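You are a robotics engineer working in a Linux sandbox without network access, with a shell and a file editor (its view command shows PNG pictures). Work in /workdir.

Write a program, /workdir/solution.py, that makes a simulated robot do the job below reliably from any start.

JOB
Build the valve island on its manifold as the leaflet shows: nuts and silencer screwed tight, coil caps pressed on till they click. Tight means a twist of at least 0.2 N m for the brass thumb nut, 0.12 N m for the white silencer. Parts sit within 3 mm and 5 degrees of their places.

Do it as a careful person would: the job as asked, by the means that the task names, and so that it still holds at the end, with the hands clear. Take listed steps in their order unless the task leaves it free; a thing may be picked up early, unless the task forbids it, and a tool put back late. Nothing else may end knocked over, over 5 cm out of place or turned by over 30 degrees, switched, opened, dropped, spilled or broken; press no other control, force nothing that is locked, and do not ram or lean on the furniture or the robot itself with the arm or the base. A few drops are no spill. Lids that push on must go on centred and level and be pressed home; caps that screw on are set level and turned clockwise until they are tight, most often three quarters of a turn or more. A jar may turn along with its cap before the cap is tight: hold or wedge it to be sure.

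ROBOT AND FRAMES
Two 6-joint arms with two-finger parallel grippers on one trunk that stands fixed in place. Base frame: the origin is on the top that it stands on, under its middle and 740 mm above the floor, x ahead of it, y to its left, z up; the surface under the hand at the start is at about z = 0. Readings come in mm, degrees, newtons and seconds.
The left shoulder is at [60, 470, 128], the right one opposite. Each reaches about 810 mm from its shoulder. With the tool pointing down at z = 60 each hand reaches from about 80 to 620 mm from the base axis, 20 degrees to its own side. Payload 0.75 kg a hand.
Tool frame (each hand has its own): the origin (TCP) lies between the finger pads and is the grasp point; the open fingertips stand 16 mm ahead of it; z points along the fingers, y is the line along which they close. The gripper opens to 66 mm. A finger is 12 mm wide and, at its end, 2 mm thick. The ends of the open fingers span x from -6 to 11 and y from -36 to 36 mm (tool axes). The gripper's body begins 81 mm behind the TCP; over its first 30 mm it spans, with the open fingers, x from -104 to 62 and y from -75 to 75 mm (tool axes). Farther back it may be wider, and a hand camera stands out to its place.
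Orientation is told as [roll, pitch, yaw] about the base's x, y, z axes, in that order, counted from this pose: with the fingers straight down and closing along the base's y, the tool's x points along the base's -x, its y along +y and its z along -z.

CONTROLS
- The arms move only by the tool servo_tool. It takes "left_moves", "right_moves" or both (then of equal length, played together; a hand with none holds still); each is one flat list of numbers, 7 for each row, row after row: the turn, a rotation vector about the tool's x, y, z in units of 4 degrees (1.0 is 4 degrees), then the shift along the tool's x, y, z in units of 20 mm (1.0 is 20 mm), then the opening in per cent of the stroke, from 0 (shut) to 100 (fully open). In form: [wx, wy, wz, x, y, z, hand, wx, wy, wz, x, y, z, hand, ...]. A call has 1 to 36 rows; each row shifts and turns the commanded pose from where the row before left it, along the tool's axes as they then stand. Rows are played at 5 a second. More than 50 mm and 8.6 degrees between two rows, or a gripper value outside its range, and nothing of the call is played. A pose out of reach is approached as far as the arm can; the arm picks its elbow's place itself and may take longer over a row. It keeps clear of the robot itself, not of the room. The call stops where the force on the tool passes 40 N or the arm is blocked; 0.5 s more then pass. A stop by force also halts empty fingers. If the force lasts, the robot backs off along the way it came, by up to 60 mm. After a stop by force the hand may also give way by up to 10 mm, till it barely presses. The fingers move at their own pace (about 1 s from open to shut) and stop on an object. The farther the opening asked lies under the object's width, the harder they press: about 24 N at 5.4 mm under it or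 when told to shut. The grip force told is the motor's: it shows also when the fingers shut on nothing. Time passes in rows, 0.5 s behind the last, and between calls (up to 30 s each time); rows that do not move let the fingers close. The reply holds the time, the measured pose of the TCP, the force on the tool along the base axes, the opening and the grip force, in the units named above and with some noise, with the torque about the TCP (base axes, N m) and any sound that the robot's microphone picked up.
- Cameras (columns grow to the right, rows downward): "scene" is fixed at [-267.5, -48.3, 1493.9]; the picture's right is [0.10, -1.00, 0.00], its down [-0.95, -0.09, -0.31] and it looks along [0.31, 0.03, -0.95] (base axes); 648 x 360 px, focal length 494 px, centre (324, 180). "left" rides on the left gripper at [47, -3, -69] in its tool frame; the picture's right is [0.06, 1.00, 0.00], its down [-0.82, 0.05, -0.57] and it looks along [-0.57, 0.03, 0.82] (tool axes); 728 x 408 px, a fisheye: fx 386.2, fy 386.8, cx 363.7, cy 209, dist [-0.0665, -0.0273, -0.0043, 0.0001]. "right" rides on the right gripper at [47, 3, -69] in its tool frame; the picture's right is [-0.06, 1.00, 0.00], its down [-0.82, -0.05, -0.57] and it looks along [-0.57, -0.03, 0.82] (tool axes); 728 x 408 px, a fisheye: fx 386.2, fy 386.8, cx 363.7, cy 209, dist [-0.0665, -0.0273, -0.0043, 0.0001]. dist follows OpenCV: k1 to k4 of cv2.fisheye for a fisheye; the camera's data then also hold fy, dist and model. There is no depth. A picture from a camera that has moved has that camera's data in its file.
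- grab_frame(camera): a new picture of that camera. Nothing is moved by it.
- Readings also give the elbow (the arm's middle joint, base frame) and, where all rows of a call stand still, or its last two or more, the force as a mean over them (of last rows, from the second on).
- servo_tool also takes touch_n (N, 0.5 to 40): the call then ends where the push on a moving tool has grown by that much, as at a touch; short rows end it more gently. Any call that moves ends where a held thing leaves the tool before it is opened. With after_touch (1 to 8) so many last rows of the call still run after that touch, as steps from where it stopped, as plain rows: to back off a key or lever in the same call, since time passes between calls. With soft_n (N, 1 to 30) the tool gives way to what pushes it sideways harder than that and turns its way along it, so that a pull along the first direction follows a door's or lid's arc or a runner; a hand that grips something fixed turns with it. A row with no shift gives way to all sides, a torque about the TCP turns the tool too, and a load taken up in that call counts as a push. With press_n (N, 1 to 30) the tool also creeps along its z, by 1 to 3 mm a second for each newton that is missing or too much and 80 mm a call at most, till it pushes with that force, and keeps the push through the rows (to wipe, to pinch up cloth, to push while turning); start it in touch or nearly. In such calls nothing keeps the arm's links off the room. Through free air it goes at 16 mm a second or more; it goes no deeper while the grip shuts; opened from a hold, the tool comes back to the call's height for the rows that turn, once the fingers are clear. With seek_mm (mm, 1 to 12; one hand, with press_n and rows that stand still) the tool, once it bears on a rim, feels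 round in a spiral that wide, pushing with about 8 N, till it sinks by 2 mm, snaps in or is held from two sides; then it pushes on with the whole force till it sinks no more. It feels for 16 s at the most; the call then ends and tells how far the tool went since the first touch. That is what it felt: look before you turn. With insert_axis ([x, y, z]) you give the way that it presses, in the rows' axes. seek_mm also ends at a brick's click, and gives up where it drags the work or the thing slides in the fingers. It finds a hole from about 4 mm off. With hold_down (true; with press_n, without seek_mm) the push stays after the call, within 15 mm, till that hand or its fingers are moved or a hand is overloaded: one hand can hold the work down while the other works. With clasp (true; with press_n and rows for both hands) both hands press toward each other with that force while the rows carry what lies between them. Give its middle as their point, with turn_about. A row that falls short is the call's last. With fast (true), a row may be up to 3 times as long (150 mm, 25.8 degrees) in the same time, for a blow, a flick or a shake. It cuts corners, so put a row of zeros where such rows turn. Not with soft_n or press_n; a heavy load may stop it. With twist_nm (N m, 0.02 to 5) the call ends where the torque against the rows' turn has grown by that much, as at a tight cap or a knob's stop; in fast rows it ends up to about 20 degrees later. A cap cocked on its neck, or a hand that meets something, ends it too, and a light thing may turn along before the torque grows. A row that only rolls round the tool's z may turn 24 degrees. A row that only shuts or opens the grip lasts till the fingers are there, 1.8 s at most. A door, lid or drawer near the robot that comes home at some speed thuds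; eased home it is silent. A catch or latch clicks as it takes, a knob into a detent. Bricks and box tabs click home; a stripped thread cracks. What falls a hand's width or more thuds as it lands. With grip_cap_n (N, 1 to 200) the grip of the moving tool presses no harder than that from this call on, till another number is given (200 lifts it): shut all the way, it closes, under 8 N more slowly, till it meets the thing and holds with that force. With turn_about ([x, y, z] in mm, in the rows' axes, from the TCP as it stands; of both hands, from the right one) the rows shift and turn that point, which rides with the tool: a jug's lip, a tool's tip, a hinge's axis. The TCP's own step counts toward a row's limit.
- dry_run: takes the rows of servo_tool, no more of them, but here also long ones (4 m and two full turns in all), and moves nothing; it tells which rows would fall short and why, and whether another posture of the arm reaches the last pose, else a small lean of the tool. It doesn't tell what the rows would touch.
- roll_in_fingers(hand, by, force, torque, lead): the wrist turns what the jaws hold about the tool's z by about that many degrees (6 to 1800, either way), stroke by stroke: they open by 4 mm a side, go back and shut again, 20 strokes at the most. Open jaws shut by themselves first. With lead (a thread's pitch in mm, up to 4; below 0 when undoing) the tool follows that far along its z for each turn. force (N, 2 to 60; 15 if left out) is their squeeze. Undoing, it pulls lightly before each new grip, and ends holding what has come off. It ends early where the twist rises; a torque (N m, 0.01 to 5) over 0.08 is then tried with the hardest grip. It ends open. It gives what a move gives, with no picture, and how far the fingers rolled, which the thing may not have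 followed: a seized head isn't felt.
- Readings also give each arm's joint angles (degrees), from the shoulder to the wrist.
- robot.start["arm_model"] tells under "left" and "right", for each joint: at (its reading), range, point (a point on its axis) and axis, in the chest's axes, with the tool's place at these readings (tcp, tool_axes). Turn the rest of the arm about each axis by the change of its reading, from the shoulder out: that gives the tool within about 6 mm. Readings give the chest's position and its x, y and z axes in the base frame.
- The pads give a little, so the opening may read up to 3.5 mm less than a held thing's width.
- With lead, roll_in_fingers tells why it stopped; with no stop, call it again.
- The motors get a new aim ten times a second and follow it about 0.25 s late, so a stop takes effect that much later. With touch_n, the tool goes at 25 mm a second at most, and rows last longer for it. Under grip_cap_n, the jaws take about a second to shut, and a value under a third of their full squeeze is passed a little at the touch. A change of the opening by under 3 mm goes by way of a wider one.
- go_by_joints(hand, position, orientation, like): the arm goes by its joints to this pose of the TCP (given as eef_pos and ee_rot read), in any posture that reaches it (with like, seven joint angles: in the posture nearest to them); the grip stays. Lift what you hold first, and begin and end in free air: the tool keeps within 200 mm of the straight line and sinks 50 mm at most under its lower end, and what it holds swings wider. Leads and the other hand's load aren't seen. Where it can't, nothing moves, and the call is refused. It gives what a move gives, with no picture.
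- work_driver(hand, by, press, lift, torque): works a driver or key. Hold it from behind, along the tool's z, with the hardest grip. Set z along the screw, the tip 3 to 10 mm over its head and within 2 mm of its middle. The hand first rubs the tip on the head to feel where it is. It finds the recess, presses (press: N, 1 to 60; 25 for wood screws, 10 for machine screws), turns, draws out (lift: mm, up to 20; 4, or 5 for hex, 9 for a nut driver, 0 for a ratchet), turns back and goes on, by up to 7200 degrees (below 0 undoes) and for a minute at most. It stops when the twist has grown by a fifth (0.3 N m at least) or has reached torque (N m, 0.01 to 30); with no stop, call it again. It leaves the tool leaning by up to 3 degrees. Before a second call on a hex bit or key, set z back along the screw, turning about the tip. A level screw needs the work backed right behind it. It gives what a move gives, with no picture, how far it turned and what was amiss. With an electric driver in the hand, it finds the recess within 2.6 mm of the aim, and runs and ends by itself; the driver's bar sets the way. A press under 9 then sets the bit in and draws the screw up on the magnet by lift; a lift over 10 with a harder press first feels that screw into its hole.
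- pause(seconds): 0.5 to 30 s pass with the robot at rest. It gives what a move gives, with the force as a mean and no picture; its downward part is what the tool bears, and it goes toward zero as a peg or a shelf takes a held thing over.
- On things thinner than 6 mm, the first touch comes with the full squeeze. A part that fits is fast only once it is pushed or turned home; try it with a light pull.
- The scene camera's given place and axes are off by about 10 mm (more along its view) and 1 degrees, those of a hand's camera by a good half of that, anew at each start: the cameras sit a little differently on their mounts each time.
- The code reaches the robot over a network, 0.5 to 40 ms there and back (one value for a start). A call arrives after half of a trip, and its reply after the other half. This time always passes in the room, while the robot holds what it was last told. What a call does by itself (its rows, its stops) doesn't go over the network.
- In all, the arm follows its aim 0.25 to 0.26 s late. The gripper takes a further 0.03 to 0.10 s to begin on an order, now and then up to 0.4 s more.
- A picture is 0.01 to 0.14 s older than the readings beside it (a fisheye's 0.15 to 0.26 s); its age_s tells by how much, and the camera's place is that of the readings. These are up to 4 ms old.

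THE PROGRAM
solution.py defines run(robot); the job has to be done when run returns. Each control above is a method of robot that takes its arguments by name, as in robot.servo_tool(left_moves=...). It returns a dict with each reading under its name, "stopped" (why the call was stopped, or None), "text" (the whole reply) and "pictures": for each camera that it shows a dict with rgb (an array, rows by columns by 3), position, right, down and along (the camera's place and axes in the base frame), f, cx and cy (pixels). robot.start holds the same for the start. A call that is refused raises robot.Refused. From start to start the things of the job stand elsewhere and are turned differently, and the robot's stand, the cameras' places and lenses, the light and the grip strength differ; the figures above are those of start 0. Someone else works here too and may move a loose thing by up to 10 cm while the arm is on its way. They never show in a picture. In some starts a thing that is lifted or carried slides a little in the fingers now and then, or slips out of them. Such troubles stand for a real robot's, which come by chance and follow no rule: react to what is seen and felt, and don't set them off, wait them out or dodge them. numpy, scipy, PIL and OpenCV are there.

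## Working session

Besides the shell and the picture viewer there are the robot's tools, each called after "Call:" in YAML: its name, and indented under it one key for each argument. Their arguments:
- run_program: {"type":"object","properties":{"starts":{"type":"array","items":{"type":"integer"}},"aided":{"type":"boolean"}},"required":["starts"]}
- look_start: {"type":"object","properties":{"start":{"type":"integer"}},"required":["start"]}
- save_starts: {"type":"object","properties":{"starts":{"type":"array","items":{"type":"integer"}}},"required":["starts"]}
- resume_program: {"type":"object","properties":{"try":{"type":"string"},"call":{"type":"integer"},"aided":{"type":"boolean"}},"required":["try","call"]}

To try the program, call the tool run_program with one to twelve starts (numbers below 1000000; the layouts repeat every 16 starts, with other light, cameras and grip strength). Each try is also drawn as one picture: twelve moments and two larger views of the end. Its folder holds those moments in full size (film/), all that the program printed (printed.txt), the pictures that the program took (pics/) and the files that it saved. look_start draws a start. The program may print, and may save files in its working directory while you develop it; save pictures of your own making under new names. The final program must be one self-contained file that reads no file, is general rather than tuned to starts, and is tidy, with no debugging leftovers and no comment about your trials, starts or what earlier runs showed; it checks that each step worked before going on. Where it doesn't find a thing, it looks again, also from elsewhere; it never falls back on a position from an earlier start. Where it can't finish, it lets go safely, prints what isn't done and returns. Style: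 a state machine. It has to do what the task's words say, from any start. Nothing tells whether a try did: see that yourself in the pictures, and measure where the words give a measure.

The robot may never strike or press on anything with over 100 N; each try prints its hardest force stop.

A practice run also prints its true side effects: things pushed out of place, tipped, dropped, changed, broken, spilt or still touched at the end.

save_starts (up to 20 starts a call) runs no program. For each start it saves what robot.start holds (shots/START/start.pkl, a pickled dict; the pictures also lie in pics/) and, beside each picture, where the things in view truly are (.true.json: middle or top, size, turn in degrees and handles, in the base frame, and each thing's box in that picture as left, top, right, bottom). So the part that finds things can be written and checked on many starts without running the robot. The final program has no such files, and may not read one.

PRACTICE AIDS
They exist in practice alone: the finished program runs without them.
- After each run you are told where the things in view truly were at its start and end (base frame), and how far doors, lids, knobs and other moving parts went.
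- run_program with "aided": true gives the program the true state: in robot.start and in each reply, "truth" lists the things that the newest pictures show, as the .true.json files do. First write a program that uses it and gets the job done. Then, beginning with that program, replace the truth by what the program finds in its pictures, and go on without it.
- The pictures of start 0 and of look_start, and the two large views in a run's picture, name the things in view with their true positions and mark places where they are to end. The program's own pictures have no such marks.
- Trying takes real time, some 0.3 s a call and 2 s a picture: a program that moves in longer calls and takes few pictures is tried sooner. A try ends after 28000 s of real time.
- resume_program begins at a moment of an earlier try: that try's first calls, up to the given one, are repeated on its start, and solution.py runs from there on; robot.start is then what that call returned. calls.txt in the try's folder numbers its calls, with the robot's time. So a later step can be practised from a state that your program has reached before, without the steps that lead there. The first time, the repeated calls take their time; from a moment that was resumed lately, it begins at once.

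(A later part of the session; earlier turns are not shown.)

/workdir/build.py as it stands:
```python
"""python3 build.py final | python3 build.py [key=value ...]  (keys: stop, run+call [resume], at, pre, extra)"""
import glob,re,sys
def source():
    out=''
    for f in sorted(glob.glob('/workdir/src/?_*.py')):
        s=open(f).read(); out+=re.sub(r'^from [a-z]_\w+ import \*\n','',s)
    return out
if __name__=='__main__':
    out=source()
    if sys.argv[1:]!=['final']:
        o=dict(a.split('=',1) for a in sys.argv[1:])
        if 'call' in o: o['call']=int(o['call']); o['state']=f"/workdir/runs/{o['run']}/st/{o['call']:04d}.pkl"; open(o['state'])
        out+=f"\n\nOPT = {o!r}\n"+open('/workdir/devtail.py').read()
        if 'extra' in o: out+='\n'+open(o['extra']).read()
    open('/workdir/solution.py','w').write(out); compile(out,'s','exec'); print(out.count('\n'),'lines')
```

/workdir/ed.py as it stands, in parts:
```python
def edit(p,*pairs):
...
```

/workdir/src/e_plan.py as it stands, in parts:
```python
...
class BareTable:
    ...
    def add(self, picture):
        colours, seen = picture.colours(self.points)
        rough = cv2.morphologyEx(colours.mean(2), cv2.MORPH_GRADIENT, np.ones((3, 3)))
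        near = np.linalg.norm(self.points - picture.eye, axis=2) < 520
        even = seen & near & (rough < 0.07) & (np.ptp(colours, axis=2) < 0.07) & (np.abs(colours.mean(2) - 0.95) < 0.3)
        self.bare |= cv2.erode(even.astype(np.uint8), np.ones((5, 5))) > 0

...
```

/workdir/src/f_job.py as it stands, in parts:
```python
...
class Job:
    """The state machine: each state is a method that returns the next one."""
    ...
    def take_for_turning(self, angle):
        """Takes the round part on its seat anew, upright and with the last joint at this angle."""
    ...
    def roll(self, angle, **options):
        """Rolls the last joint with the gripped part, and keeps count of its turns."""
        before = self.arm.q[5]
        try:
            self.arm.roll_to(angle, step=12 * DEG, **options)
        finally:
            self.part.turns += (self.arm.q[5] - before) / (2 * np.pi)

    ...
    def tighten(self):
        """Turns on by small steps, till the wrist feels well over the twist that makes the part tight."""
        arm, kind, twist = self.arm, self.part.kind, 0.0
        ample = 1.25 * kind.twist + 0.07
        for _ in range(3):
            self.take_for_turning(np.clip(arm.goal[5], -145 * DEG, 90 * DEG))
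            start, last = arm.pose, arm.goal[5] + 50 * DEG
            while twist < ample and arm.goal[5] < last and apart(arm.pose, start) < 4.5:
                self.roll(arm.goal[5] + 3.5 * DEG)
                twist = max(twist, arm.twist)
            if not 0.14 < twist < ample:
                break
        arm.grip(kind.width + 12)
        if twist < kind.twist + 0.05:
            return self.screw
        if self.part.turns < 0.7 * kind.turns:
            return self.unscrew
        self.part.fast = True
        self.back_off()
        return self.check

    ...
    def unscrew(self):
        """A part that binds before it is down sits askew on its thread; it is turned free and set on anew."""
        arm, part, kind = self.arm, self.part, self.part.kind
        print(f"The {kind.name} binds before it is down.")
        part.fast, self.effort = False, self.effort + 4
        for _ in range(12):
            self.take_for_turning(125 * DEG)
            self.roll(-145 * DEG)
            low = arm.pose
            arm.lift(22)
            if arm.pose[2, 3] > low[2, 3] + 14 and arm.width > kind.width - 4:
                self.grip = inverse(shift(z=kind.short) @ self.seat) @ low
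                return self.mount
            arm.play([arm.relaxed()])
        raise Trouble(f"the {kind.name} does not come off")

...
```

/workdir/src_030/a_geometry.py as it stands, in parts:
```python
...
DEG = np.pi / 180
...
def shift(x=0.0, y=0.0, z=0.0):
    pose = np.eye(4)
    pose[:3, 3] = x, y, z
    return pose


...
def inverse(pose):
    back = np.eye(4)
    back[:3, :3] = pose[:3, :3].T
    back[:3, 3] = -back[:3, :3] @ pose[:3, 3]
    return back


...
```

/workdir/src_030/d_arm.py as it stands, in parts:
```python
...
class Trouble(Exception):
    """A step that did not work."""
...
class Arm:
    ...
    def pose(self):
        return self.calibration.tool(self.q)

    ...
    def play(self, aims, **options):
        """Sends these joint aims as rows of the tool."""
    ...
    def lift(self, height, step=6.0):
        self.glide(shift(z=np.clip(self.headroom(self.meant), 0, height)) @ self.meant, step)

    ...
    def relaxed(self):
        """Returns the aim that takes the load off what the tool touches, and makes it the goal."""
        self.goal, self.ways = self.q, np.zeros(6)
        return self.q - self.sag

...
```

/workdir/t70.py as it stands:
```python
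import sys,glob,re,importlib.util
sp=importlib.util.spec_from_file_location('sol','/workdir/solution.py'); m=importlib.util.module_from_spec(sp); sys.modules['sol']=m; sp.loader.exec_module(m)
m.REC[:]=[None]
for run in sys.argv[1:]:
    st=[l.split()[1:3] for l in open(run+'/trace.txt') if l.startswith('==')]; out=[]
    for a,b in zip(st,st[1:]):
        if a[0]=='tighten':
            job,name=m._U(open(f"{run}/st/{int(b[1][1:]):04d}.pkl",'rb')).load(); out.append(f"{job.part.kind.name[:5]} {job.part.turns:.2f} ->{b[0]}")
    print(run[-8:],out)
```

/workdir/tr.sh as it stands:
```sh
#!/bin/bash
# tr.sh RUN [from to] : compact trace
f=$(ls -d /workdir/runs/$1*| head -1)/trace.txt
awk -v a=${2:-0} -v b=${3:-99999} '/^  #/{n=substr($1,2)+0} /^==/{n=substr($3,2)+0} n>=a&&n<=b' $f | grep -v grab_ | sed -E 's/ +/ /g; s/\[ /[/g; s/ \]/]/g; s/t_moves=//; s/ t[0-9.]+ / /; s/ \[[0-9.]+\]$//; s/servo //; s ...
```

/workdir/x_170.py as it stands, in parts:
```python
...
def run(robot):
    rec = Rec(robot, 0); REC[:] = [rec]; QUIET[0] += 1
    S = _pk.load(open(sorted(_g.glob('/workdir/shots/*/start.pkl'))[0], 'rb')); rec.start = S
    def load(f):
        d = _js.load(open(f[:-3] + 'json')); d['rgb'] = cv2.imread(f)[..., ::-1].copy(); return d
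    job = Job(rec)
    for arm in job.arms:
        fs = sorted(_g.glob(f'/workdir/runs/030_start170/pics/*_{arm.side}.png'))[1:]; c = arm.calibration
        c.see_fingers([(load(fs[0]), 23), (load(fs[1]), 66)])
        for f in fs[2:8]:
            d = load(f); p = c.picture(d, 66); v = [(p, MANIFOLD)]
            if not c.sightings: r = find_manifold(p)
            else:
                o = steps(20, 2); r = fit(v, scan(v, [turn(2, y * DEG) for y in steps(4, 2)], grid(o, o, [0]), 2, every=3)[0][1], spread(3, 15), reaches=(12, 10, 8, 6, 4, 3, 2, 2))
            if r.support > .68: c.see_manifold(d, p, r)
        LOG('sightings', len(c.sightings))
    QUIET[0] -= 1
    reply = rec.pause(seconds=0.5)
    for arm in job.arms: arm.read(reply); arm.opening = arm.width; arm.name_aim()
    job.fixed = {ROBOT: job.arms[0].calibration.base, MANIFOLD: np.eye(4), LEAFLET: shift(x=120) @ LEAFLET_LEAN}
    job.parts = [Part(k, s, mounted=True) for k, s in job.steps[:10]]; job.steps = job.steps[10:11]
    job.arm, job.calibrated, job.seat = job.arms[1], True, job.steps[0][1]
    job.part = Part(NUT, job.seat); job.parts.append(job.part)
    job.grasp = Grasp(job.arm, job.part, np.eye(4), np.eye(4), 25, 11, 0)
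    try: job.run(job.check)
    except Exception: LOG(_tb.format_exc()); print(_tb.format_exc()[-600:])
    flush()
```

```bash
cd /workdir; W=150 ./tr.sh 034_start170 0 70 | grep -v 'fit group'| grep -v landed | awk 'NR<32 || NR>58'; python3 t70.py runs/034_start170
```

```text
sightings 5
sightings 6
 #1 pause r seconds=0.5 [-23.9 -119.9 106.7] e[-17. -39.6 -186.5] w36.8 g0.0 F[0.6, 1.6, -2.0] T-0.00
 #2 go_by l [9.7 463.5 279.3] e[-0.4 0. 0.8] w66.3 g0.0 F[2.2, -0.9, -1.4] T0.00
 #3 go_by r [-23.8 -119.7 107.] e[0.1 0.2 0.3] w36.8 g0.0 F[1.1, 2.0, -0.6] T0.00
== check @3 brass nut[-22. -120.] part [-22. -120. 67. 0.]
 fit brass nut s0.21 n146 at [-21.84 -120.13 66.8 0.] tilt 0.1 d [0.03 0.05 0. 0.16 -0.13 -0.2]
 fit brass nut s0.74 n146 at [-22.73 -119.59 71.32 0.] tilt 0.2 d [-0.13 -0.09 -0. 0.02 -0.34 -0.18]
 #5 r 2 [-24.1 -120.3 123.4] e[-0.2 -0.4 2.6] w36.8 g0.0 F[0.6, 0.4, -3.6] T0.03
 #6 r 16 [-22. -119.6 119.2] e[-0.1 0.5 1.2] w36.8 g0.1 F[1.3, 0.2, 2.9] T0.02
== screw @6 brass nut[-22. -120.] part [-22.73 -119.59 71.32 0.]
 #7 r 3 [-22. -119.7 119.] e[-0.1 0.4 1.] w36.8 g0.0 F[0.2, 0.8, 2.8] T-0.02
 #8 r 10 [-23. -120.6 94.9] e[0.3 0.1 0.9] w36.8 g0.0 F[0.6, 1.3, 3.0] T-0.02
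 #9 r 9 [-24.1 -119.5 93.] e[-0.8 1.1 -1.] w36.8 g0.0 F[-0.2, 0.6, 0.9] T-0.03
 #10 r 8 [-21.8 -120.3 90.6] e[1.6 0.3 0.6] w36.8 g0.0 F[0.1, 0.9, 2.6] T-0.01
 #11 r 9 [-23.5 -120.7 89.7] e[-0.2 -0.2 -0.3] w36.8 g0.0 F[0.7, -0.3, 2.8] T-0.02
 #12 r 3 p_cap_n=200.0 [-23.5 -120.4 89.2] e[-0.1 0.1 -0.8] w24.9 g27.5 F[0.6, 1.5, 8.1] T0.03
 #13 r 25 wist_nm=0.1 [-21.6 -120.4 88.8] e[1.8 0.2 -1.2] w24.2 g26.6 F[1.8, 2.1, 2.8] T0.04
 #14 r 3 [-22.7 -120.6 88.3] e[0.6 -0.1 -1.7] w37.2 g0.0 F[-0.2, -0.7, 1.5] T0.02
 #15 r 15 [-23.9 -121.6 87.7] e[-0.5 -1. -2.3] w37.2 g0.1 F[1.2, 2.6, 2.5] T-0.00
 #16 r 9 [-22.5 -121.4 89.7] e[0.9 -0.8 -0.3] w37.2 g0.0 F[0.6, 0.6, 2.8] T-0.01
 #17 r 3 p_cap_n=200.0 [-23.1 -120.6 89.5] e[0.2 -0. -0.5] w24.3 g26.7 F[0.1, 0.5, 6.8] T-0.00
 #18 r 25 wist_nm=0.1 [-21.1 -121. 88.5] e[2.3 -0.5 -1.5] w24.3 g27.2 F[1.1, 0.2, 3.5] T0.05
 #19 r 3 [-22.7 -120.9 88.5] e[0.7 -0.3 -1.5] w37.3 g0.2 F[-0.1, 1.7, 1.5] T0.03
 #20 r 15 [-23.7 -121.6 87.1] e[-0.3 -1.1 -2.9] w37.3 g0.0 F[-1.1, -2.3, 0.5] T-0.02
 #21 r 9 [-23.3 -121.5 89.2] e[0.1 -0.9 -0.8] w37.3 g0.0 F[1.6, 0.8, 2.5] T-0.04
 #22 r 3 p_cap_n=200.0 [-23.5 -120.8 89.] e[-0.2 -0.3 -1.] w24.4 g26.9 F[0.2, 0.3, 6.2] T0.01
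 #23 r 25 wist_nm=0.1 [-21. -121.5 88.4] e[2.4 -1. -1.6] w24.3 g27.4 F[1.2, 1.2, 3.0] T0.04
 #24 r 3 [-22.2 -121.4 87.5] e[1.2 -0.9 -2.5] w37.3 g0.1 F[2.1, 2.2, 1.8] T0.03
 #25 r 15 [-24. -122.1 86.9] e[-0.6 -1.5 -3.1] w37.3 g0.1 F[-1.2, -2.2, 0.5] T0.03
 #26 r 9 [-21.8 -121.8 89.3] e[1.6 -1.2 -0.7] w37.3 g0.1 F[0.8, 0.9, 3.2] T-0.04
 #53 r 3 [-21. -120.5 88.1] e[0.1 -0.2 0.2] w37.4 g0.0 F[-0.1, 0.2, -2.2] T0.03
 #54 r 3 p_cap_n=200.0 [-21. -120.4 88.1] e[0.1 -0.1 0.2] w24.3 g26.9 F[1.6, 3.1, -0.4] T-0.01
 #55 r 3 [-21.2 -120.4 88.1] e[-0.1 -0.1 0.2] w24.3 g26.9 F[0.9, 1.6, -0.9] T0.21
 #56 r 3 [-21.5 -120.3 88.2] e[-0.4 -0. 0.3] w24.3 g27.1 F[2.5, 3.9, 1.1] T0.18
 #57 r 3 [-21.6 -120. 88.1] e[-0.5 0.3 0.2] w24.3 g26.6 F[0.5, 0.2, -0.1] T0.29
 #58 r 3 [-21.9 -119.9 88.1] e[-0.8 0.4 0.2] w24.4 g27.2 F[2.3, 2.9, 0.2] T0.35
 #59 r 3 [-22.1 -120.3 88.2] e[-1. -0. 0.3] w37.5 g0.0 F[-0.8, -0.1, -1.7] T-0.02
 #60 r 5 [-21.2 -121.2 112.9] e[-0.1 -0.9 2.] w37.5 g0.1 F[0.3, -0.2, -3.1] T0.04
== check @60 brass nut[-22. -120.] part [-22.73 -119.59 71.32 0.]
 fit brass nut s0.85 n137 at [-22.06 -120.38 66.33 -0.] tilt 0.3 d [0.25 -0.04 0. -0.06 -0.38 -0.67]
 fit brass nut s0.88 n135 at [-21.83 -120.57 65.78 0.] tilt 0.2 d [-0.01 -0.2 0. 0.17 0.18 0.28]
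== choose @61 part 
== finish @61 part 
 #62 r 4 [-22. -122.3 145.2] e[-1. -1.9 2.8] w37.5 g0.1 F[0.2, -0.2, -3.1] T-0.00
 #63 r 10 [8.1 -358.3 270.9] e[-1.4 -1. 0.5] w65.9 g0.1 F[-3.1, -1.1, -3.0] T-0.01
start170 ['brass 5.88 ->check']
```

```bash
cd /workdir; python3 - <<'E'
from ed import edit
edit('f_job.py',("if self.part.turns < 0.7 * kind.turns:","if self.part.turns < kind.turns - 0.5:"),
('"""A part that binds before it is down sits askew on its thread; it is turned free and set on anew."""','"""A part that binds before it is down may sit askew on its thread; it is turned free and set on anew."""'))
E
sed -i 's/job.steps = job.steps\[10:11\]/job.steps = job.steps[10:12]/' x_170.py
cat >> x_170.py <<'E'
_tg = Job.tighten; _once = set()
def tighten(job):
    if job.part.kind not in _once and job.part.turns > job.part.kind.turns - .5: _once.add(job.part.kind); job.part.turns = 0
    return _tg(job)
Job.tighten = tighten
E
python3 build.py extra=x_170.py
```

```text
2275 lines
```

Call:
resume_program:
  try: "030_start170"
  call: 601
  aided: false

```text
start 170: the program ran to its end; ended at 1539 s after 307 calls; force stops 0; side effects: none; picture: runs/035_start170/film.png
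truly, at the start (base frame, mm): green seal plate middle [330.0, 339.0, 16.0], turned -90.0 degrees; blue valve middle [90.0, 267.0, 32.0], turned 148.0 degrees; black coil middle [341.0, -164.0, 15.0], turned -92.0 degrees; green seal plate middle [330.0, 283.0, 16.0], turned -90.0 degrees; silver valve middle [171.0, 350.0, 32.0], turned -178.0 degrees; black coil middle [280.0, -441.0, 15.0], turned -12.0 degrees; green seal plate middle [331.0, 230.0, 16.0], turned -87.0 degrees; silver valve middle [351.0, 84.0, 32.0], turned 161.0 degrees; black coil middle [2.0, -301.0, 15.0], turned 88.0 degrees; green seal plate middle [330.0, 171.0, 16.0], turned -90.0 degrees; blue valve middle [232.0, 386.0, 32.0], turned -31.0 degrees; black coil middle [211.0, -399.0, 15.0], turned 35.0 degrees; clamp bar middle [141.0, -53.0, 12.0], turned -88.0 degrees; yellow coil cap middle [77.0, -129.0, 7.0], turned 138.0 degrees; yellow coil cap middle [297.0, -346.0, 7.0], turned 171.0 degrees; yellow coil cap middle [196.0, -184.0, 7.0], turned -78.0 degrees
truly, at the end (base frame, mm): green seal plate middle [270.0, -127.0, 34.0], turned -90.0 degrees; blue valve middle [270.0, 17.0, 67.0], turned -90.0 degrees; black coil middle [341.0, -164.0, 15.0], turned -92.0 degrees; silver valve middle [270.0, -79.0, 67.0], turned -90.0 degrees; black coil middle [280.0, -441.0, 15.0], turned -12.0 degrees; silver valve middle [270.0, -31.0, 67.0], turned -90.0 degrees; black coil middle [2.0, -301.0, 15.0], turned 88.0 degrees; green seal plate middle [270.0, 17.0, 34.0], turned -90.0 degrees; blue valve middle [271.0, -127.0, 67.0], turned -90.0 degrees; black coil middle [211.0, -399.0, 15.0], turned 35.0 degrees; clamp bar middle [248.0, -54.0, 63.0], turned -90.0 degrees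; yellow coil cap middle [77.0, -129.0, 7.0], turned 138.0 degrees; yellow coil cap middle [297.0, -346.0, 7.0], turned 171.0 degrees; yellow coil cap middle [196.0, -184.0, 7.0], turned -78.0 degrees; yellow coil cap middle [274.0, -386.0, 7.0], turned 26.0 degrees; brass thumb nut middle [248.0, 65.0, 74.0], turned 141.0 degrees
The brass nut binds before it is down.
Trouble: stopped in row 5 (right hand): the held thing left the tool; the commanded pose is now the measured one
The brass nut binds before it is down.
Trouble: stopped in row 5 (right hand): the held thing left the tool; the commanded pose is now the measured one
The brass nut binds before it is down.
Trouble: stopped in row 5 (right hand): the held thing left the tool; the commanded pose is now the measured one
The brass nut binds before it is down.
Trouble: stopped in row 5 (right hand): the held thing left the tool; the commanded pose is now the measured one
The brass nut binds before it is down.
Trouble: stopped in row 5 (right hand): the held thing left the tool; the commanded pose is now the measured one
Not done: brass nut, silencer
```

```bash
cd /workdir; grep -E '^(==|!!)' runs/035_start170/trace.txt | cut -c1-22 | tr '\n' ' '; echo; n=$(grep -m1 '^== unscrew' runs/035_start170/trace.txt | awk '{print substr($3,2)}'); W=170 ./tr.sh 035_start170 $n $((n+22)) | grep -v 'fit group'; python3 t70.py runs/035_start170
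```

```text
== check @3 real 10 cp == screw @6 real 17 cp == tighten @46 real 15 == unscrew @79 real 23 !!  unscrew Trouble('s == recover @86 real 25 == check @88 real 256  == screw @94 real 269  == tighten @100 real 2 == unscrew @133 real 3 !!  unscrew Trouble('s == recover @139 real 3 == check @141 real 395 == screw @147 real 405 == tighten @153 real 4 == unscrew @176 real 4 !!  unscrew Trouble('s == recover @182 real 5 == check @184 real 506 == screw @190 real 520 == tighten @196 real 5 == unscrew @237 real 6 !!  unscrew Trouble('s == recover @244 real 6 == check @246 real 685 == screw @252 real 698 == tighten @258 real 7 == unscrew @271 real 7 !!  unscrew Trouble('s == recover @277 real 7 == check @279 real 793 == screw @285 real 806 == tighten @291 real 8 == finish @305 real 87 
 #79 r 3 [-21.5 -118.3 89.8] e[-0. 1.8 0.9] w37.1 g0.0 F[1.8, 2.4, -1.4] T-0.03
== unscrew @79 brass nut[-22. -120.] part [-22.23 -119.98 72.33 0.]
 #80 r 3 [-21.5 -118.4 89.8] e[-0. 1.7 0.9] w37.1 g0.0 F[1.2, 2.4, -1.6] T0.01
 #81 r 3 [-21.6 -118.6 89.8] e[-0. 1.5 0.9] w37.1 g0.1 F[0.8, 1.4, -0.2] T0.01
 #82 r 9 [-20.2 -121.6 90.9] e[1.2 -0.3 0.9] w37.1 g0.1 F[0.1, 0.3, 2.1] T-0.03
 landed [-21.42 -121.38 90.] [-0.17 0.19 -0.02 -0.69 0.99 -0.95] sag [-0.14 0.93 0.46 0.26 -0.13 -0.31]
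 #83 r 3 p_cap_n=200.0 [-20.9 -121.9 90.2] e[0.5 -0.5 0.2] w24.3 g26.5 F[-0.8, -0.3, 7.1] T0.04
 #84 r 25 [-23.6 -120.8 90.4] e[-2.1 0.6 0.4] w24.4 g27.0 F[-1.1, 0.8, 7.7] T-0.06
 #85 r 5 [-20.9 -120.5 113.4] e[0.5 0.9 1.4] w0.0 g21.9 F[1.4, 2.2, 1.8] T-0.01 ['stopped in row 5 (right hand): the held thing left the tool; the commanded pose is now t
 #86 go_by r [-21.1 -120.9 113.3] e[-0.2 -0.4 -0.1] w0.0 g21.3 F[0.0, 2.0, -1.2] T0.04
!! unscrew Trouble('stopped in row 5 (right hand): the held thing left the tool; the commanded pose is now the measured one')
== recover @86 brass nut[-22. -120.] part [-22.23 -119.98 72.33 0.]
 #87 r 3 [-20.8 -121. 113.5] e[0.1 -0.5 0.1] w8.1 g0.1 F[1.1, 2.4, 0.1] T-0.01
 #88 r 8 [-21.1 -121. 154.9] e[-0.2 -0.4 1.5] w8.1 g0.0 F[0.8, 0.4, -3.2] T0.02
== check @88 brass nut[-22. -120.] part [-22.23 -119.98 72.33 0.]
 fit brass nut s0.80 n146 at [-21.58 -119.51 67. 0.] tilt 0.4 d [-0.07 0.38 0. 0.42 0.49 -0.]
 fit brass nut s0.78 n138 at [-21.85 -119.61 66.07 -0.] tilt 0.5 d [-0.13 0.45 -0. 0.15 0.39 0.57]
 #90 r 2 [-21.1 -120.8 155.3] e[-0.2 -0.2 1.9] w8.1 g0.1 F[0.4, 0.3, -2.5] T0.01
 #91 r 7 [51.6 -133.5 127.4] e[-1. 0.4 -2.3] w65.4 g0.0 F[-4.2, -4.0, -1.9] T0.02
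 fit brass nut s0.72 n296 at [-22.39 -120.18 66.41 0.] tilt 0.3 d [0.26 0.07 0. -0.39 -0.18 -0.59]
 fit brass nut s0.72 n296 at [-22.39 -120.18 66.41 0.] tilt 0.3 d [0.26 0.07 0. -0.39 -0.18 -0.59]
 #93 r 2 [52. -133.6 127.7] e[-0.6 0.3 -2.] w36.9 g0.0 F[-2.3, -2.7, 0.0] T0.00
 #94 r 19 [-20.7 -118.4 122.7] e[1.3 1.6 4.7] w36.9 g0.1 F[2.9, 5.3, -0.8] T0.02
== screw @94 brass nut[-22. -120.] part [-22.39 -120.18 66.41 0.]
 #95 r 3 [-20.9 -118.6 122.7] e[1.1 1.4 4.7] w36.9 g0.0 F[3.0, 4.7, -0.5] T-0.04
 #96 r 10 [-23.9 -120.3 93.6] e[-0.5 0.3 -0.4] w36.9 g0.0 F[0.0, 0.7, 2.0] T-0.05
 #97 r 9 [-24.2 -121.6 90.3] e[-0.8 -1. -3.7] w36.9 g0.0 F[-0.5, -0.1, 0.3] T-0.04
 #98 r 3 p_cap_n=200.0 [-24.9 -121.3 90.3] e[-1.5 -0.7 -3.7] w24.4 g27.1 F[-0.3, 0.5, 1.1] T-0.04
 #99 r 25 wist_nm=0.1 [-20.5 -121.7 90.2] e[2.9 -1.1 -3.8] w24.5 g27.5 F[0.0, 0.8, 2.4] T-0.19 ['stopped in row 23 (right hand): the torque grew by the amount asked; the 
 #100 go_by r [-20.5 -121.7 90.2] e[-0. 0. -0.] w24.4 g27.1 F[2.0, 1.6, -1.3] T0.02
== tighten @100 brass nut[-22. -120.] part [-22.39 -120.18 66.41 0.]
 #101 r 3 [-20.5 -121.7 90.2] e[0. -0. 0.] w37.3 g0.2 F[1.0, 1.5, -1.3] T0.04
start170 ['brass 0.21 ->unscrew', 'brass 0.42 ->unscrew', 'brass 0.53 ->unscrew', 'brass 0.78 ->unscrew', 'brass 0.81 ->unscrew', 'brass 0.86 ->finish']
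```

```bash
cd /workdir; for r in "46 79" "100 133" "196 237"; do W=120 ./tr.sh 035_start170 $r | grep '#' | sed -E 's/e\[[^]]*\]//; s/ g[0-9.]+ / /; s/F\[[^]]*\]//' | awk '{printf "%s %s %s | ", $1, $(NF-1), $NF}'; echo; echo; done
```

```text
#46 w24.1 T0.01 | #47 w37.4 T-0.02 | #48 w37.4 T-0.06 | #49 w24.4 T-0.01 | #50 w24.1 T0.18 | #51 w23.9 T0.26 | #52 w24.0 T0.27 | #53 w24.6 T0.25 | #54 w24.7 T0.24 | #55 w24.6 T0.06 | #56 w24.4 T0.28 | #57 w24.0 T0.13 | #58 w37.1 T0.00 | #59 w37.1 T0.04 | #60 w24.2 T0.08 | #61 w24.2 T0.24 | #62 w24.3 T0.29 | #63 w24.6 T0.24 | #64 w24.8 T0.13 | #65 w24.5 T0.09 | #66 w24.3 T0.15 | #67 w23.9 T0.18 | #68 w37.0 T-0.02 | #69 w37.0 T-0.02 | #70 w24.5 T0.04 | #71 w23.9 T0.22 | #72 w24.0 T0.31 | #73 w24.6 T0.30 | #74 w24.7 T0.22 | #75 w24.6 T0.16 | #76 w24.3 T0.16 | #77 w24.0 T0.11 | #78 w24.0 T0.20 | #79 w37.1 T-0.03 | 

#100 w24.4 T0.02 | #101 w37.3 T0.04 | #102 w37.3 T0.02 | #103 w24.9 T0.00 | #104 w24.8 T0.22 | #105 w24.9 T0.18 | #106 w24.9 T0.15 | #107 w24.8 T0.12 | #108 w24.4 T0.05 | #109 w24.7 T0.04 | #110 w24.6 T0.13 | #111 w24.7 T0.26 | #112 w24.7 T0.29 | #113 w24.7 T0.31 | #114 w24.7 T0.23 | #115 w24.8 T0.17 | #116 w24.8 T0.16 | #117 w24.7 T0.07 | #118 w24.3 T0.05 | #119 w37.5 T0.01 | #120 w37.5 T-0.03 | #121 w24.3 T0.03 | #122 w24.3 T0.27 | #123 w24.3 T0.26 | #124 w24.7 T0.25 | #125 w24.8 T0.14 | #126 w24.8 T0.13 | #127 w24.7 T0.10 | #128 w24.7 T0.00 | #129 w24.5 T0.10 | #130 w24.5 T0.25 | #131 w24.4 T0.28 | #132 w24.5 T0.35 | #133 w37.4 T0.04 | 

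#196 w24.3 T0.00 | #197 w37.4 T-0.02 | #198 w37.4 T-0.06 | #199 w24.7 T0.00 | #200 w24.7 T0.20 | #201 w24.8 T0.21 | #202 w24.8 T0.18 | #203 w24.7 T0.03 | #204 w24.3 T0.01 | #205 w24.4 T0.10 | #206 w24.3 T0.18 | #207 w24.4 T0.26 | #208 w24.4 T0.31 | #209 w24.5 T0.28 | #210 w24.4 T0.22 | #211 w24.5 T0.19 | #212 w24.5 T0.18 | #213 w24.4 T0.08 | #214 w24.4 T0.07 | #215 w37.4 T0.00 | #216 w37.4 T-0.01 | #217 w24.3 T-0.01 | #218 w24.3 T0.30 | #219 w24.4 T0.31 | #220 w24.8 T0.23 | #221 w24.9 T0.14 | #222 w24.9 T0.10 | #223 w24.4 T0.11 | #224 w24.3 T0.06 | #225 w24.2 T0.12 | #226 w24.1 T0.21 | #227 w24.5 T0.26 | #228 w24.4 T0.26 | #229 w24.6 T0.32 | #230 w24.7 T0.27 | #231 w24.8 T0.15 | #232 w37.0 T-0.01 | #233 w37.0 T0.00 | #234 w24.3 T0.00 | #235 w24.4 T0.24 | #236 w24.3 T0.38 | #237 w37.8 T-0.03 | 
```

```bash
cd /workdir; python3 - <<'E'
from ed import edit
edit('f_job.py',(("""        for _ in range(12):
            self.take_for_turning(125 * DEG)""","        raise Trouble(f\"the {kind.name} does not come off"),
"""        for _ in range(20):
            self.take_for_turning(125 * DEG)
            self.roll(-145 * DEG)
            if part.turns < 0:
                low = arm.pose
                with suppress(Trouble):  # The fingers slide off a part that is still on its thread.
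                    arm.lift(22)
                if arm.pose[2, 3] > low[2, 3] + 14 and arm.width > kind.width - 4:
                    self.grip = inverse(shift(z=kind.short) @ self.seat) @ low
                    return self.mount
                arm.play([arm.relaxed()])
"""))
E
sed -i 's/job.part.turns = 0$/job.part.turns -= 2/' x_170.py; tail -5 x_170.py; python3 build.py extra=x_170.py
```

```text
_tg = Job.tighten; _once = set()
def tighten(job):
    if job.part.kind not in _once and job.part.turns > job.part.kind.turns - .5: _once.add(job.part.kind); job.part.turns -= 2
    return _tg(job)
Job.tighten = tighten
2277 lines
```

Call:
resume_program:
  try: "030_start170"
  call: 601
  aided: false

```text
start 170: the program ran to its end; ended at 1950 s after 403 calls; force stops 0; side effects: none; picture: runs/036_start170/film.png
truly, at the start (base frame, mm): green seal plate middle [330.0, 339.0, 16.0], turned -90.0 degrees; blue valve middle [90.0, 267.0, 32.0], turned 148.0 degrees; black coil middle [341.0, -164.0, 15.0], turned -92.0 degrees; green seal plate middle [330.0, 283.0, 16.0], turned -90.0 degrees; silver valve middle [171.0, 350.0, 32.0], turned -178.0 degrees; black coil middle [280.0, -441.0, 15.0], turned -12.0 degrees; green seal plate middle [331.0, 230.0, 16.0], turned -87.0 degrees; silver valve middle [351.0, 84.0, 32.0], turned 161.0 degrees; black coil middle [2.0, -301.0, 15.0], turned 88.0 degrees; green seal plate middle [330.0, 171.0, 16.0], turned -90.0 degrees; blue valve middle [232.0, 386.0, 32.0], turned -31.0 degrees; black coil middle [211.0, -399.0, 15.0], turned 35.0 degrees; clamp bar middle [141.0, -53.0, 12.0], turned -88.0 degrees; yellow coil cap middle [77.0, -129.0, 7.0], turned 138.0 degrees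; yellow coil cap middle [297.0, -346.0, 7.0], turned 171.0 degrees; yellow coil cap middle [196.0, -184.0, 7.0], turned -78.0 degrees
truly, at the end (base frame, mm): green seal plate middle [270.0, -127.0, 34.0], turned -90.0 degrees; blue valve middle [270.0, 17.0, 67.0], turned -90.0 degrees; black coil middle [341.0, -164.0, 15.0], turned -92.0 degrees; silver valve middle [270.0, -79.0, 67.0], turned -90.0 degrees; black coil middle [280.0, -441.0, 15.0], turned -12.0 degrees; silver valve middle [270.0, -31.0, 67.0], turned -90.0 degrees; black coil middle [2.0, -301.0, 15.0], turned 88.0 degrees; blue valve middle [271.0, -127.0, 67.0], turned -90.0 degrees; black coil middle [211.0, -399.0, 15.0], turned 35.0 degrees; clamp bar middle [248.0, -54.0, 63.0], turned -90.0 degrees; yellow coil cap middle [77.0, -129.0, 7.0], turned 138.0 degrees; yellow coil cap middle [297.0, -346.0, 7.0], turned 171.0 degrees; yellow coil cap middle [196.0, -184.0, 7.0], turned -78.0 degrees; yellow coil cap middle [274.0, -386.0, 7.0], turned 26.0 degrees; brass thumb nut middle [248.0, 65.0, 74.0], turned 140.0 degrees; brass thumb nut middle [248.0, -175.0, 74.0], turned -133.0 degrees
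The brass nut binds before it is down.
The silencer binds before it is down.
The valve island is built.
```

```bash
cd /workdir; grep -E '^(==|!!)' runs/036_start170/trace.txt | awk '{printf "%s%s ", $2, $3}'; echo; grep -c 'held thing left' runs/036_start170/trace.txt; python3 t70.py runs/036_start170; grep -E 'fit (sil|brass)' runs/036_start170/trace.txt | tail -2; python3 build.py final; awk 'length>120' solution.py | wc -l; python3 -m pyflakes solution.py 2>/dev/null | head; cp solution.py old/final_037.py; rm -rf src_037; cp -r src src_037; sed -n '/def take_for_turning/,/def reverse/p' solution.py
```

```text
check@3 screw@6 tighten@46 unscrew@72 mount@125 screw@134 tighten@179 check@188 choose@189 survey@189 choose@266 approach@267 search@270 search@282 choose@294 approach@295 pick@298 mount@305 screw@312 tighten@329 unscrew@337 mount@363 screw@370 tighten@390 check@397 choose@401 finish@401 
3
start170 ['brass 4.04 ->unscrew', 'brass 6.05 ->check', 'silen 0.99 ->unscrew', 'silen 2.99 ->check']
    fit silencer s0.79 n454 at [  26.97 -120.1    25.1   180.  ] tilt 0.3 d [ 0.11  0.24 -0.    0.03  0.1   1.1 ]
    fit silencer s0.78 n454 at [  26.96 -120.14   25.1   180.  ] tilt 0.3 d [ 0.18  0.22 -0.    0.04 -0.61  1.1 ]
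2121 lines
0
    def take_for_turning(self, angle):
        """Takes the round part on its seat anew, upright and with the last joint at this angle."""
        arm, kind = self.arm, self.part.kind
        pose = turning_pose(arm, kind, shift(z=2) @ self.seat) @ turn(2, angle) @ shift(x=-1.5)
        arm.grip(kind.width + 12)
        if np.linalg.norm((arm.meant - pose)[:3, 3]) > 4 or tilt(arm.meant @ DOWN) > 2 * DEG:
            arm.glide(shift(z=4) @ pose @ turn(2, arm.goal[5] - angle), 3)
        arm.roll_to(angle)
        if apart(arm.pose, pose) > 1.5 or abs(arm.pose[2, 3] - pose[2, 3]) > 2.2:
            arm.land(pose, 1.3, tries=2)
        arm.grip(0, grip_cap_n=kind.squeeze)
        if abs(arm.width - kind.width) > 4:
            raise Trouble(f"the fingers missed the {kind.name}")

    def roll(self, angle, **options):
        """Rolls the last joint with the gripped part, and keeps count of its turns."""
        before = self.arm.q[5]
        try:
            self.arm.roll_to(angle, step=12 * DEG, **options)
        finally:
            self.part.turns += (self.arm.q[5] - before) / (2 * np.pi)

    def screw(self):
        """Turns the part down stroke by stroke, till the twist rises."""
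        self.effort += 2
        with suppress(Seated):
            for _ in range(18):
                self.take_for_turning(-145 * DEG)
                self.roll(125 * DEG, twist_nm=0.1)
                if self.arm.twist > 0.14:
                    break
            else:
                return self.reverse
        return self.tighten

    def tighten(self):
        """Turns on by small steps, till the wrist feels well over the twist that makes the part tight."""
        arm, kind, twist = self.arm, self.part.kind, 0.0
        ample = 1.25 * kind.twist + 0.07
        for _ in range(3):
            self.take_for_turning(np.clip(arm.goal[5], -145 * DEG, 90 * DEG))
            start, last = arm.pose, arm.goal[5] + 50 * DEG
            while twist < ample and arm.goal[5] < last and apart(arm.pose, start) < 4.5:
                self.roll(arm.goal[5] + 3.5 * DEG)
                twist = max(twist, arm.twist)
            if not 0.14 < twist < ample:
                break
        arm.grip(kind.width + 12)
        if twist < kind.twist + 0.05:
            return self.screw
        if self.part.turns < kind.turns - 0.5:
            return self.unscrew
        self.part.fast = True
        self.back_off()
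        return self.check

    def press(self):
        """Pushes on a cap's top with the shut fingers."""
        arm = self.arm
        top = shift(*self.seat[:3, 3] + CAP.top * UP - arm.meant[:3, 3]) @ arm.meant @ shift(*-TIPS)
        arm.glide(shift(z=14) @ top)
        arm.grip(0, grip_cap_n=200)
        arm.land(shift(z=8) @ top, 1.0)
        arm.glide(shift(z=-3) @ top, 2)
        self.part.fast = self.push_home(18) or arm.push > 15
        arm.lift(22)
        arm.grip(CAP.width + 8)
        return self.check

    def see_seated(self, pictures):
        """The part's pose on the island if the pictures together show it over its seat, else None."""
        kind, seat, others = self.part.kind, self.seat, self.things(self.part)
        views = [(picture, kind.shape) for picture in pictures]
        start = scan(views, [seat], grid(steps(3, 0.75), steps(3, 0.75), steps(8, 0.75)), 2, others)[0][1]
        fits = [fit(views, pose, spread(1, 1), others) for pose in (seat, start)]
        found = max(fits, key=lambda each: each.support + 0.05 * (each is fits[0]))
        off = to_vector(inverse(seat) @ found.pose)
        low_enough = abs(off[5]) < 2.4 or kind.twist or kind is CAP
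        centred = np.hypot(*off[3:5]) < 2.4 and np.linalg.norm(off[:3]) < 4 * DEG
        return found.pose if found.support > 0.47 and centred and low_enough else None

    def check(self):
        """Looks whether the part sits on its seat; in doubt, or after a drop, also from other sides."""
        part, kind, seat = self.part, self.part.kind, self.seat
        pictures, yaw, top = [], heading(self.arm.meant @ DOWN), apply(seat, kind.top * UP)
        for swings in ((), (30, -30, 0), (-70, 70, -45, 45)):
            for picture in self.look_at(top, 170, yaw + np.array(swings) * DEG) if swings else [self.arm.look()]:
                picture.pose = inverse(self.see_island(picture, [(kind.shape, seat)]).pose) @ picture.pose
                pictures.append(picture)
            pose = self.see_seated(pictures)
            rise = pose[2, 3] - seat[2, 3] if part.fast and pose is not None else 0
            if pose is not None and abs(rise) < 2.4 and (swings or not part.dropped):
                break
        jammed = rise > 3.5
        if pose is None and not part.fast or jammed and kind is CAP:
            print(f"The {kind.name} does not sit on its seat.")
            part.dropped, part.fast = True, False
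            return self.search
        if jammed or not part.fast and (kind.twist or kind is CAP):
            part.pose = pose
            self.travel(shift(z=30) @ turning_pose(self.arm, kind, seat), kind.width + 12, floor=0)
            return self.unscrew if jammed else self.screw if kind.twist else self.press
        part.pose = seat if pose is None else shift(*pose[:2, 3], seat[2, 3]) @ turn(2, heading(pose))
        part.mounted = True
        self.steps.pop(0)
        self.part, self.seat, self.effort = None, None, 0
        return self.choose

    # -- when something has gone wrong

    def search(self):
        """Looks from four sides round the place where the part was last, and again from nearer if it has fallen far."""
        part, kind, self.seat = self.part, self.part.kind, None
        place, scale = apply(part.pose, kind.middle * UP), 0.75 if part.confirmed else 1
        self.use(min(self.arms, key=lambda arm: arm.radius(place)))
        line = np.arctan2(*(place - self.arm.shoulder)[1::-1])
        pictures = self.look_across(part.pose) if kind is BAR else []
        for swing, pitch, distance in ((-85, 0, 220), (85, 0, 220), (40, 25, 290), (-30, 25, 290)):
            yaws, pitches = line + swing * DEG * np.array([1, 0.6, 0.3]), pitch + np.array([0, -15, 15, -30])
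            pictures += self.look_at(place, scale * distance, yaws, pitches, low=-0.1)
        self.parts.remove(part)
        if part.dropped:
            again = find_fallen(pictures, kind, self.things(), part.pose)
        elif (found := identify(pictures, kind, part.pose, self.things())).support > 0.55:
            again = [Part(kind, found.pose)]
        else:
            again = find_parts(pictures, kind, 1, self.things(), 0.55, near=part.pose)
        if not again or len(part.tried) > 4:
            self.shunned[kind].append(part.pose)
            self.lost |= {kind} if part.dropped else set()
            self.part, self.effort = None, self.effort + 5
            return self.survey
        part.pose, part.confirmed = again[0].pose, True
        self.parts.append(part)
        fell_far = part.dropped and np.linalg.norm(apply(part.pose, kind.middle * UP) - place) > 30
        return self.search if fell_far else self.choose

    def unscrew(self):
        """A part that binds before it is down may sit askew on its thread; it is turned free and set on anew."""
        arm, part, kind = self.arm, self.part, self.part.kind
        print(f"The {kind.name} binds before it is down.")
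        part.fast, self.effort = False, self.effort + 4
        for _ in range(20):
            self.take_for_turning(125 * DEG)
            self.roll(-145 * DEG)
            if part.turns < 0:
                low = arm.pose
                with suppress(Trouble):  # The fingers slide off a part that is still on its thread.
                    arm.lift(22)
                if arm.pose[2, 3] > low[2, 3] + 14 and arm.width > kind.width - 4:
                    self.grip = inverse(shift(z=kind.short) @ self.seat) @ low
                    return self.mount
                arm.play([arm.relaxed()])
        raise Trouble(f"the {kind.name} does not come off")

    def reverse(self):
```

```bash
cd /workdir
grep -c 'OPT\|open(' solution.py
```

```text
0
```

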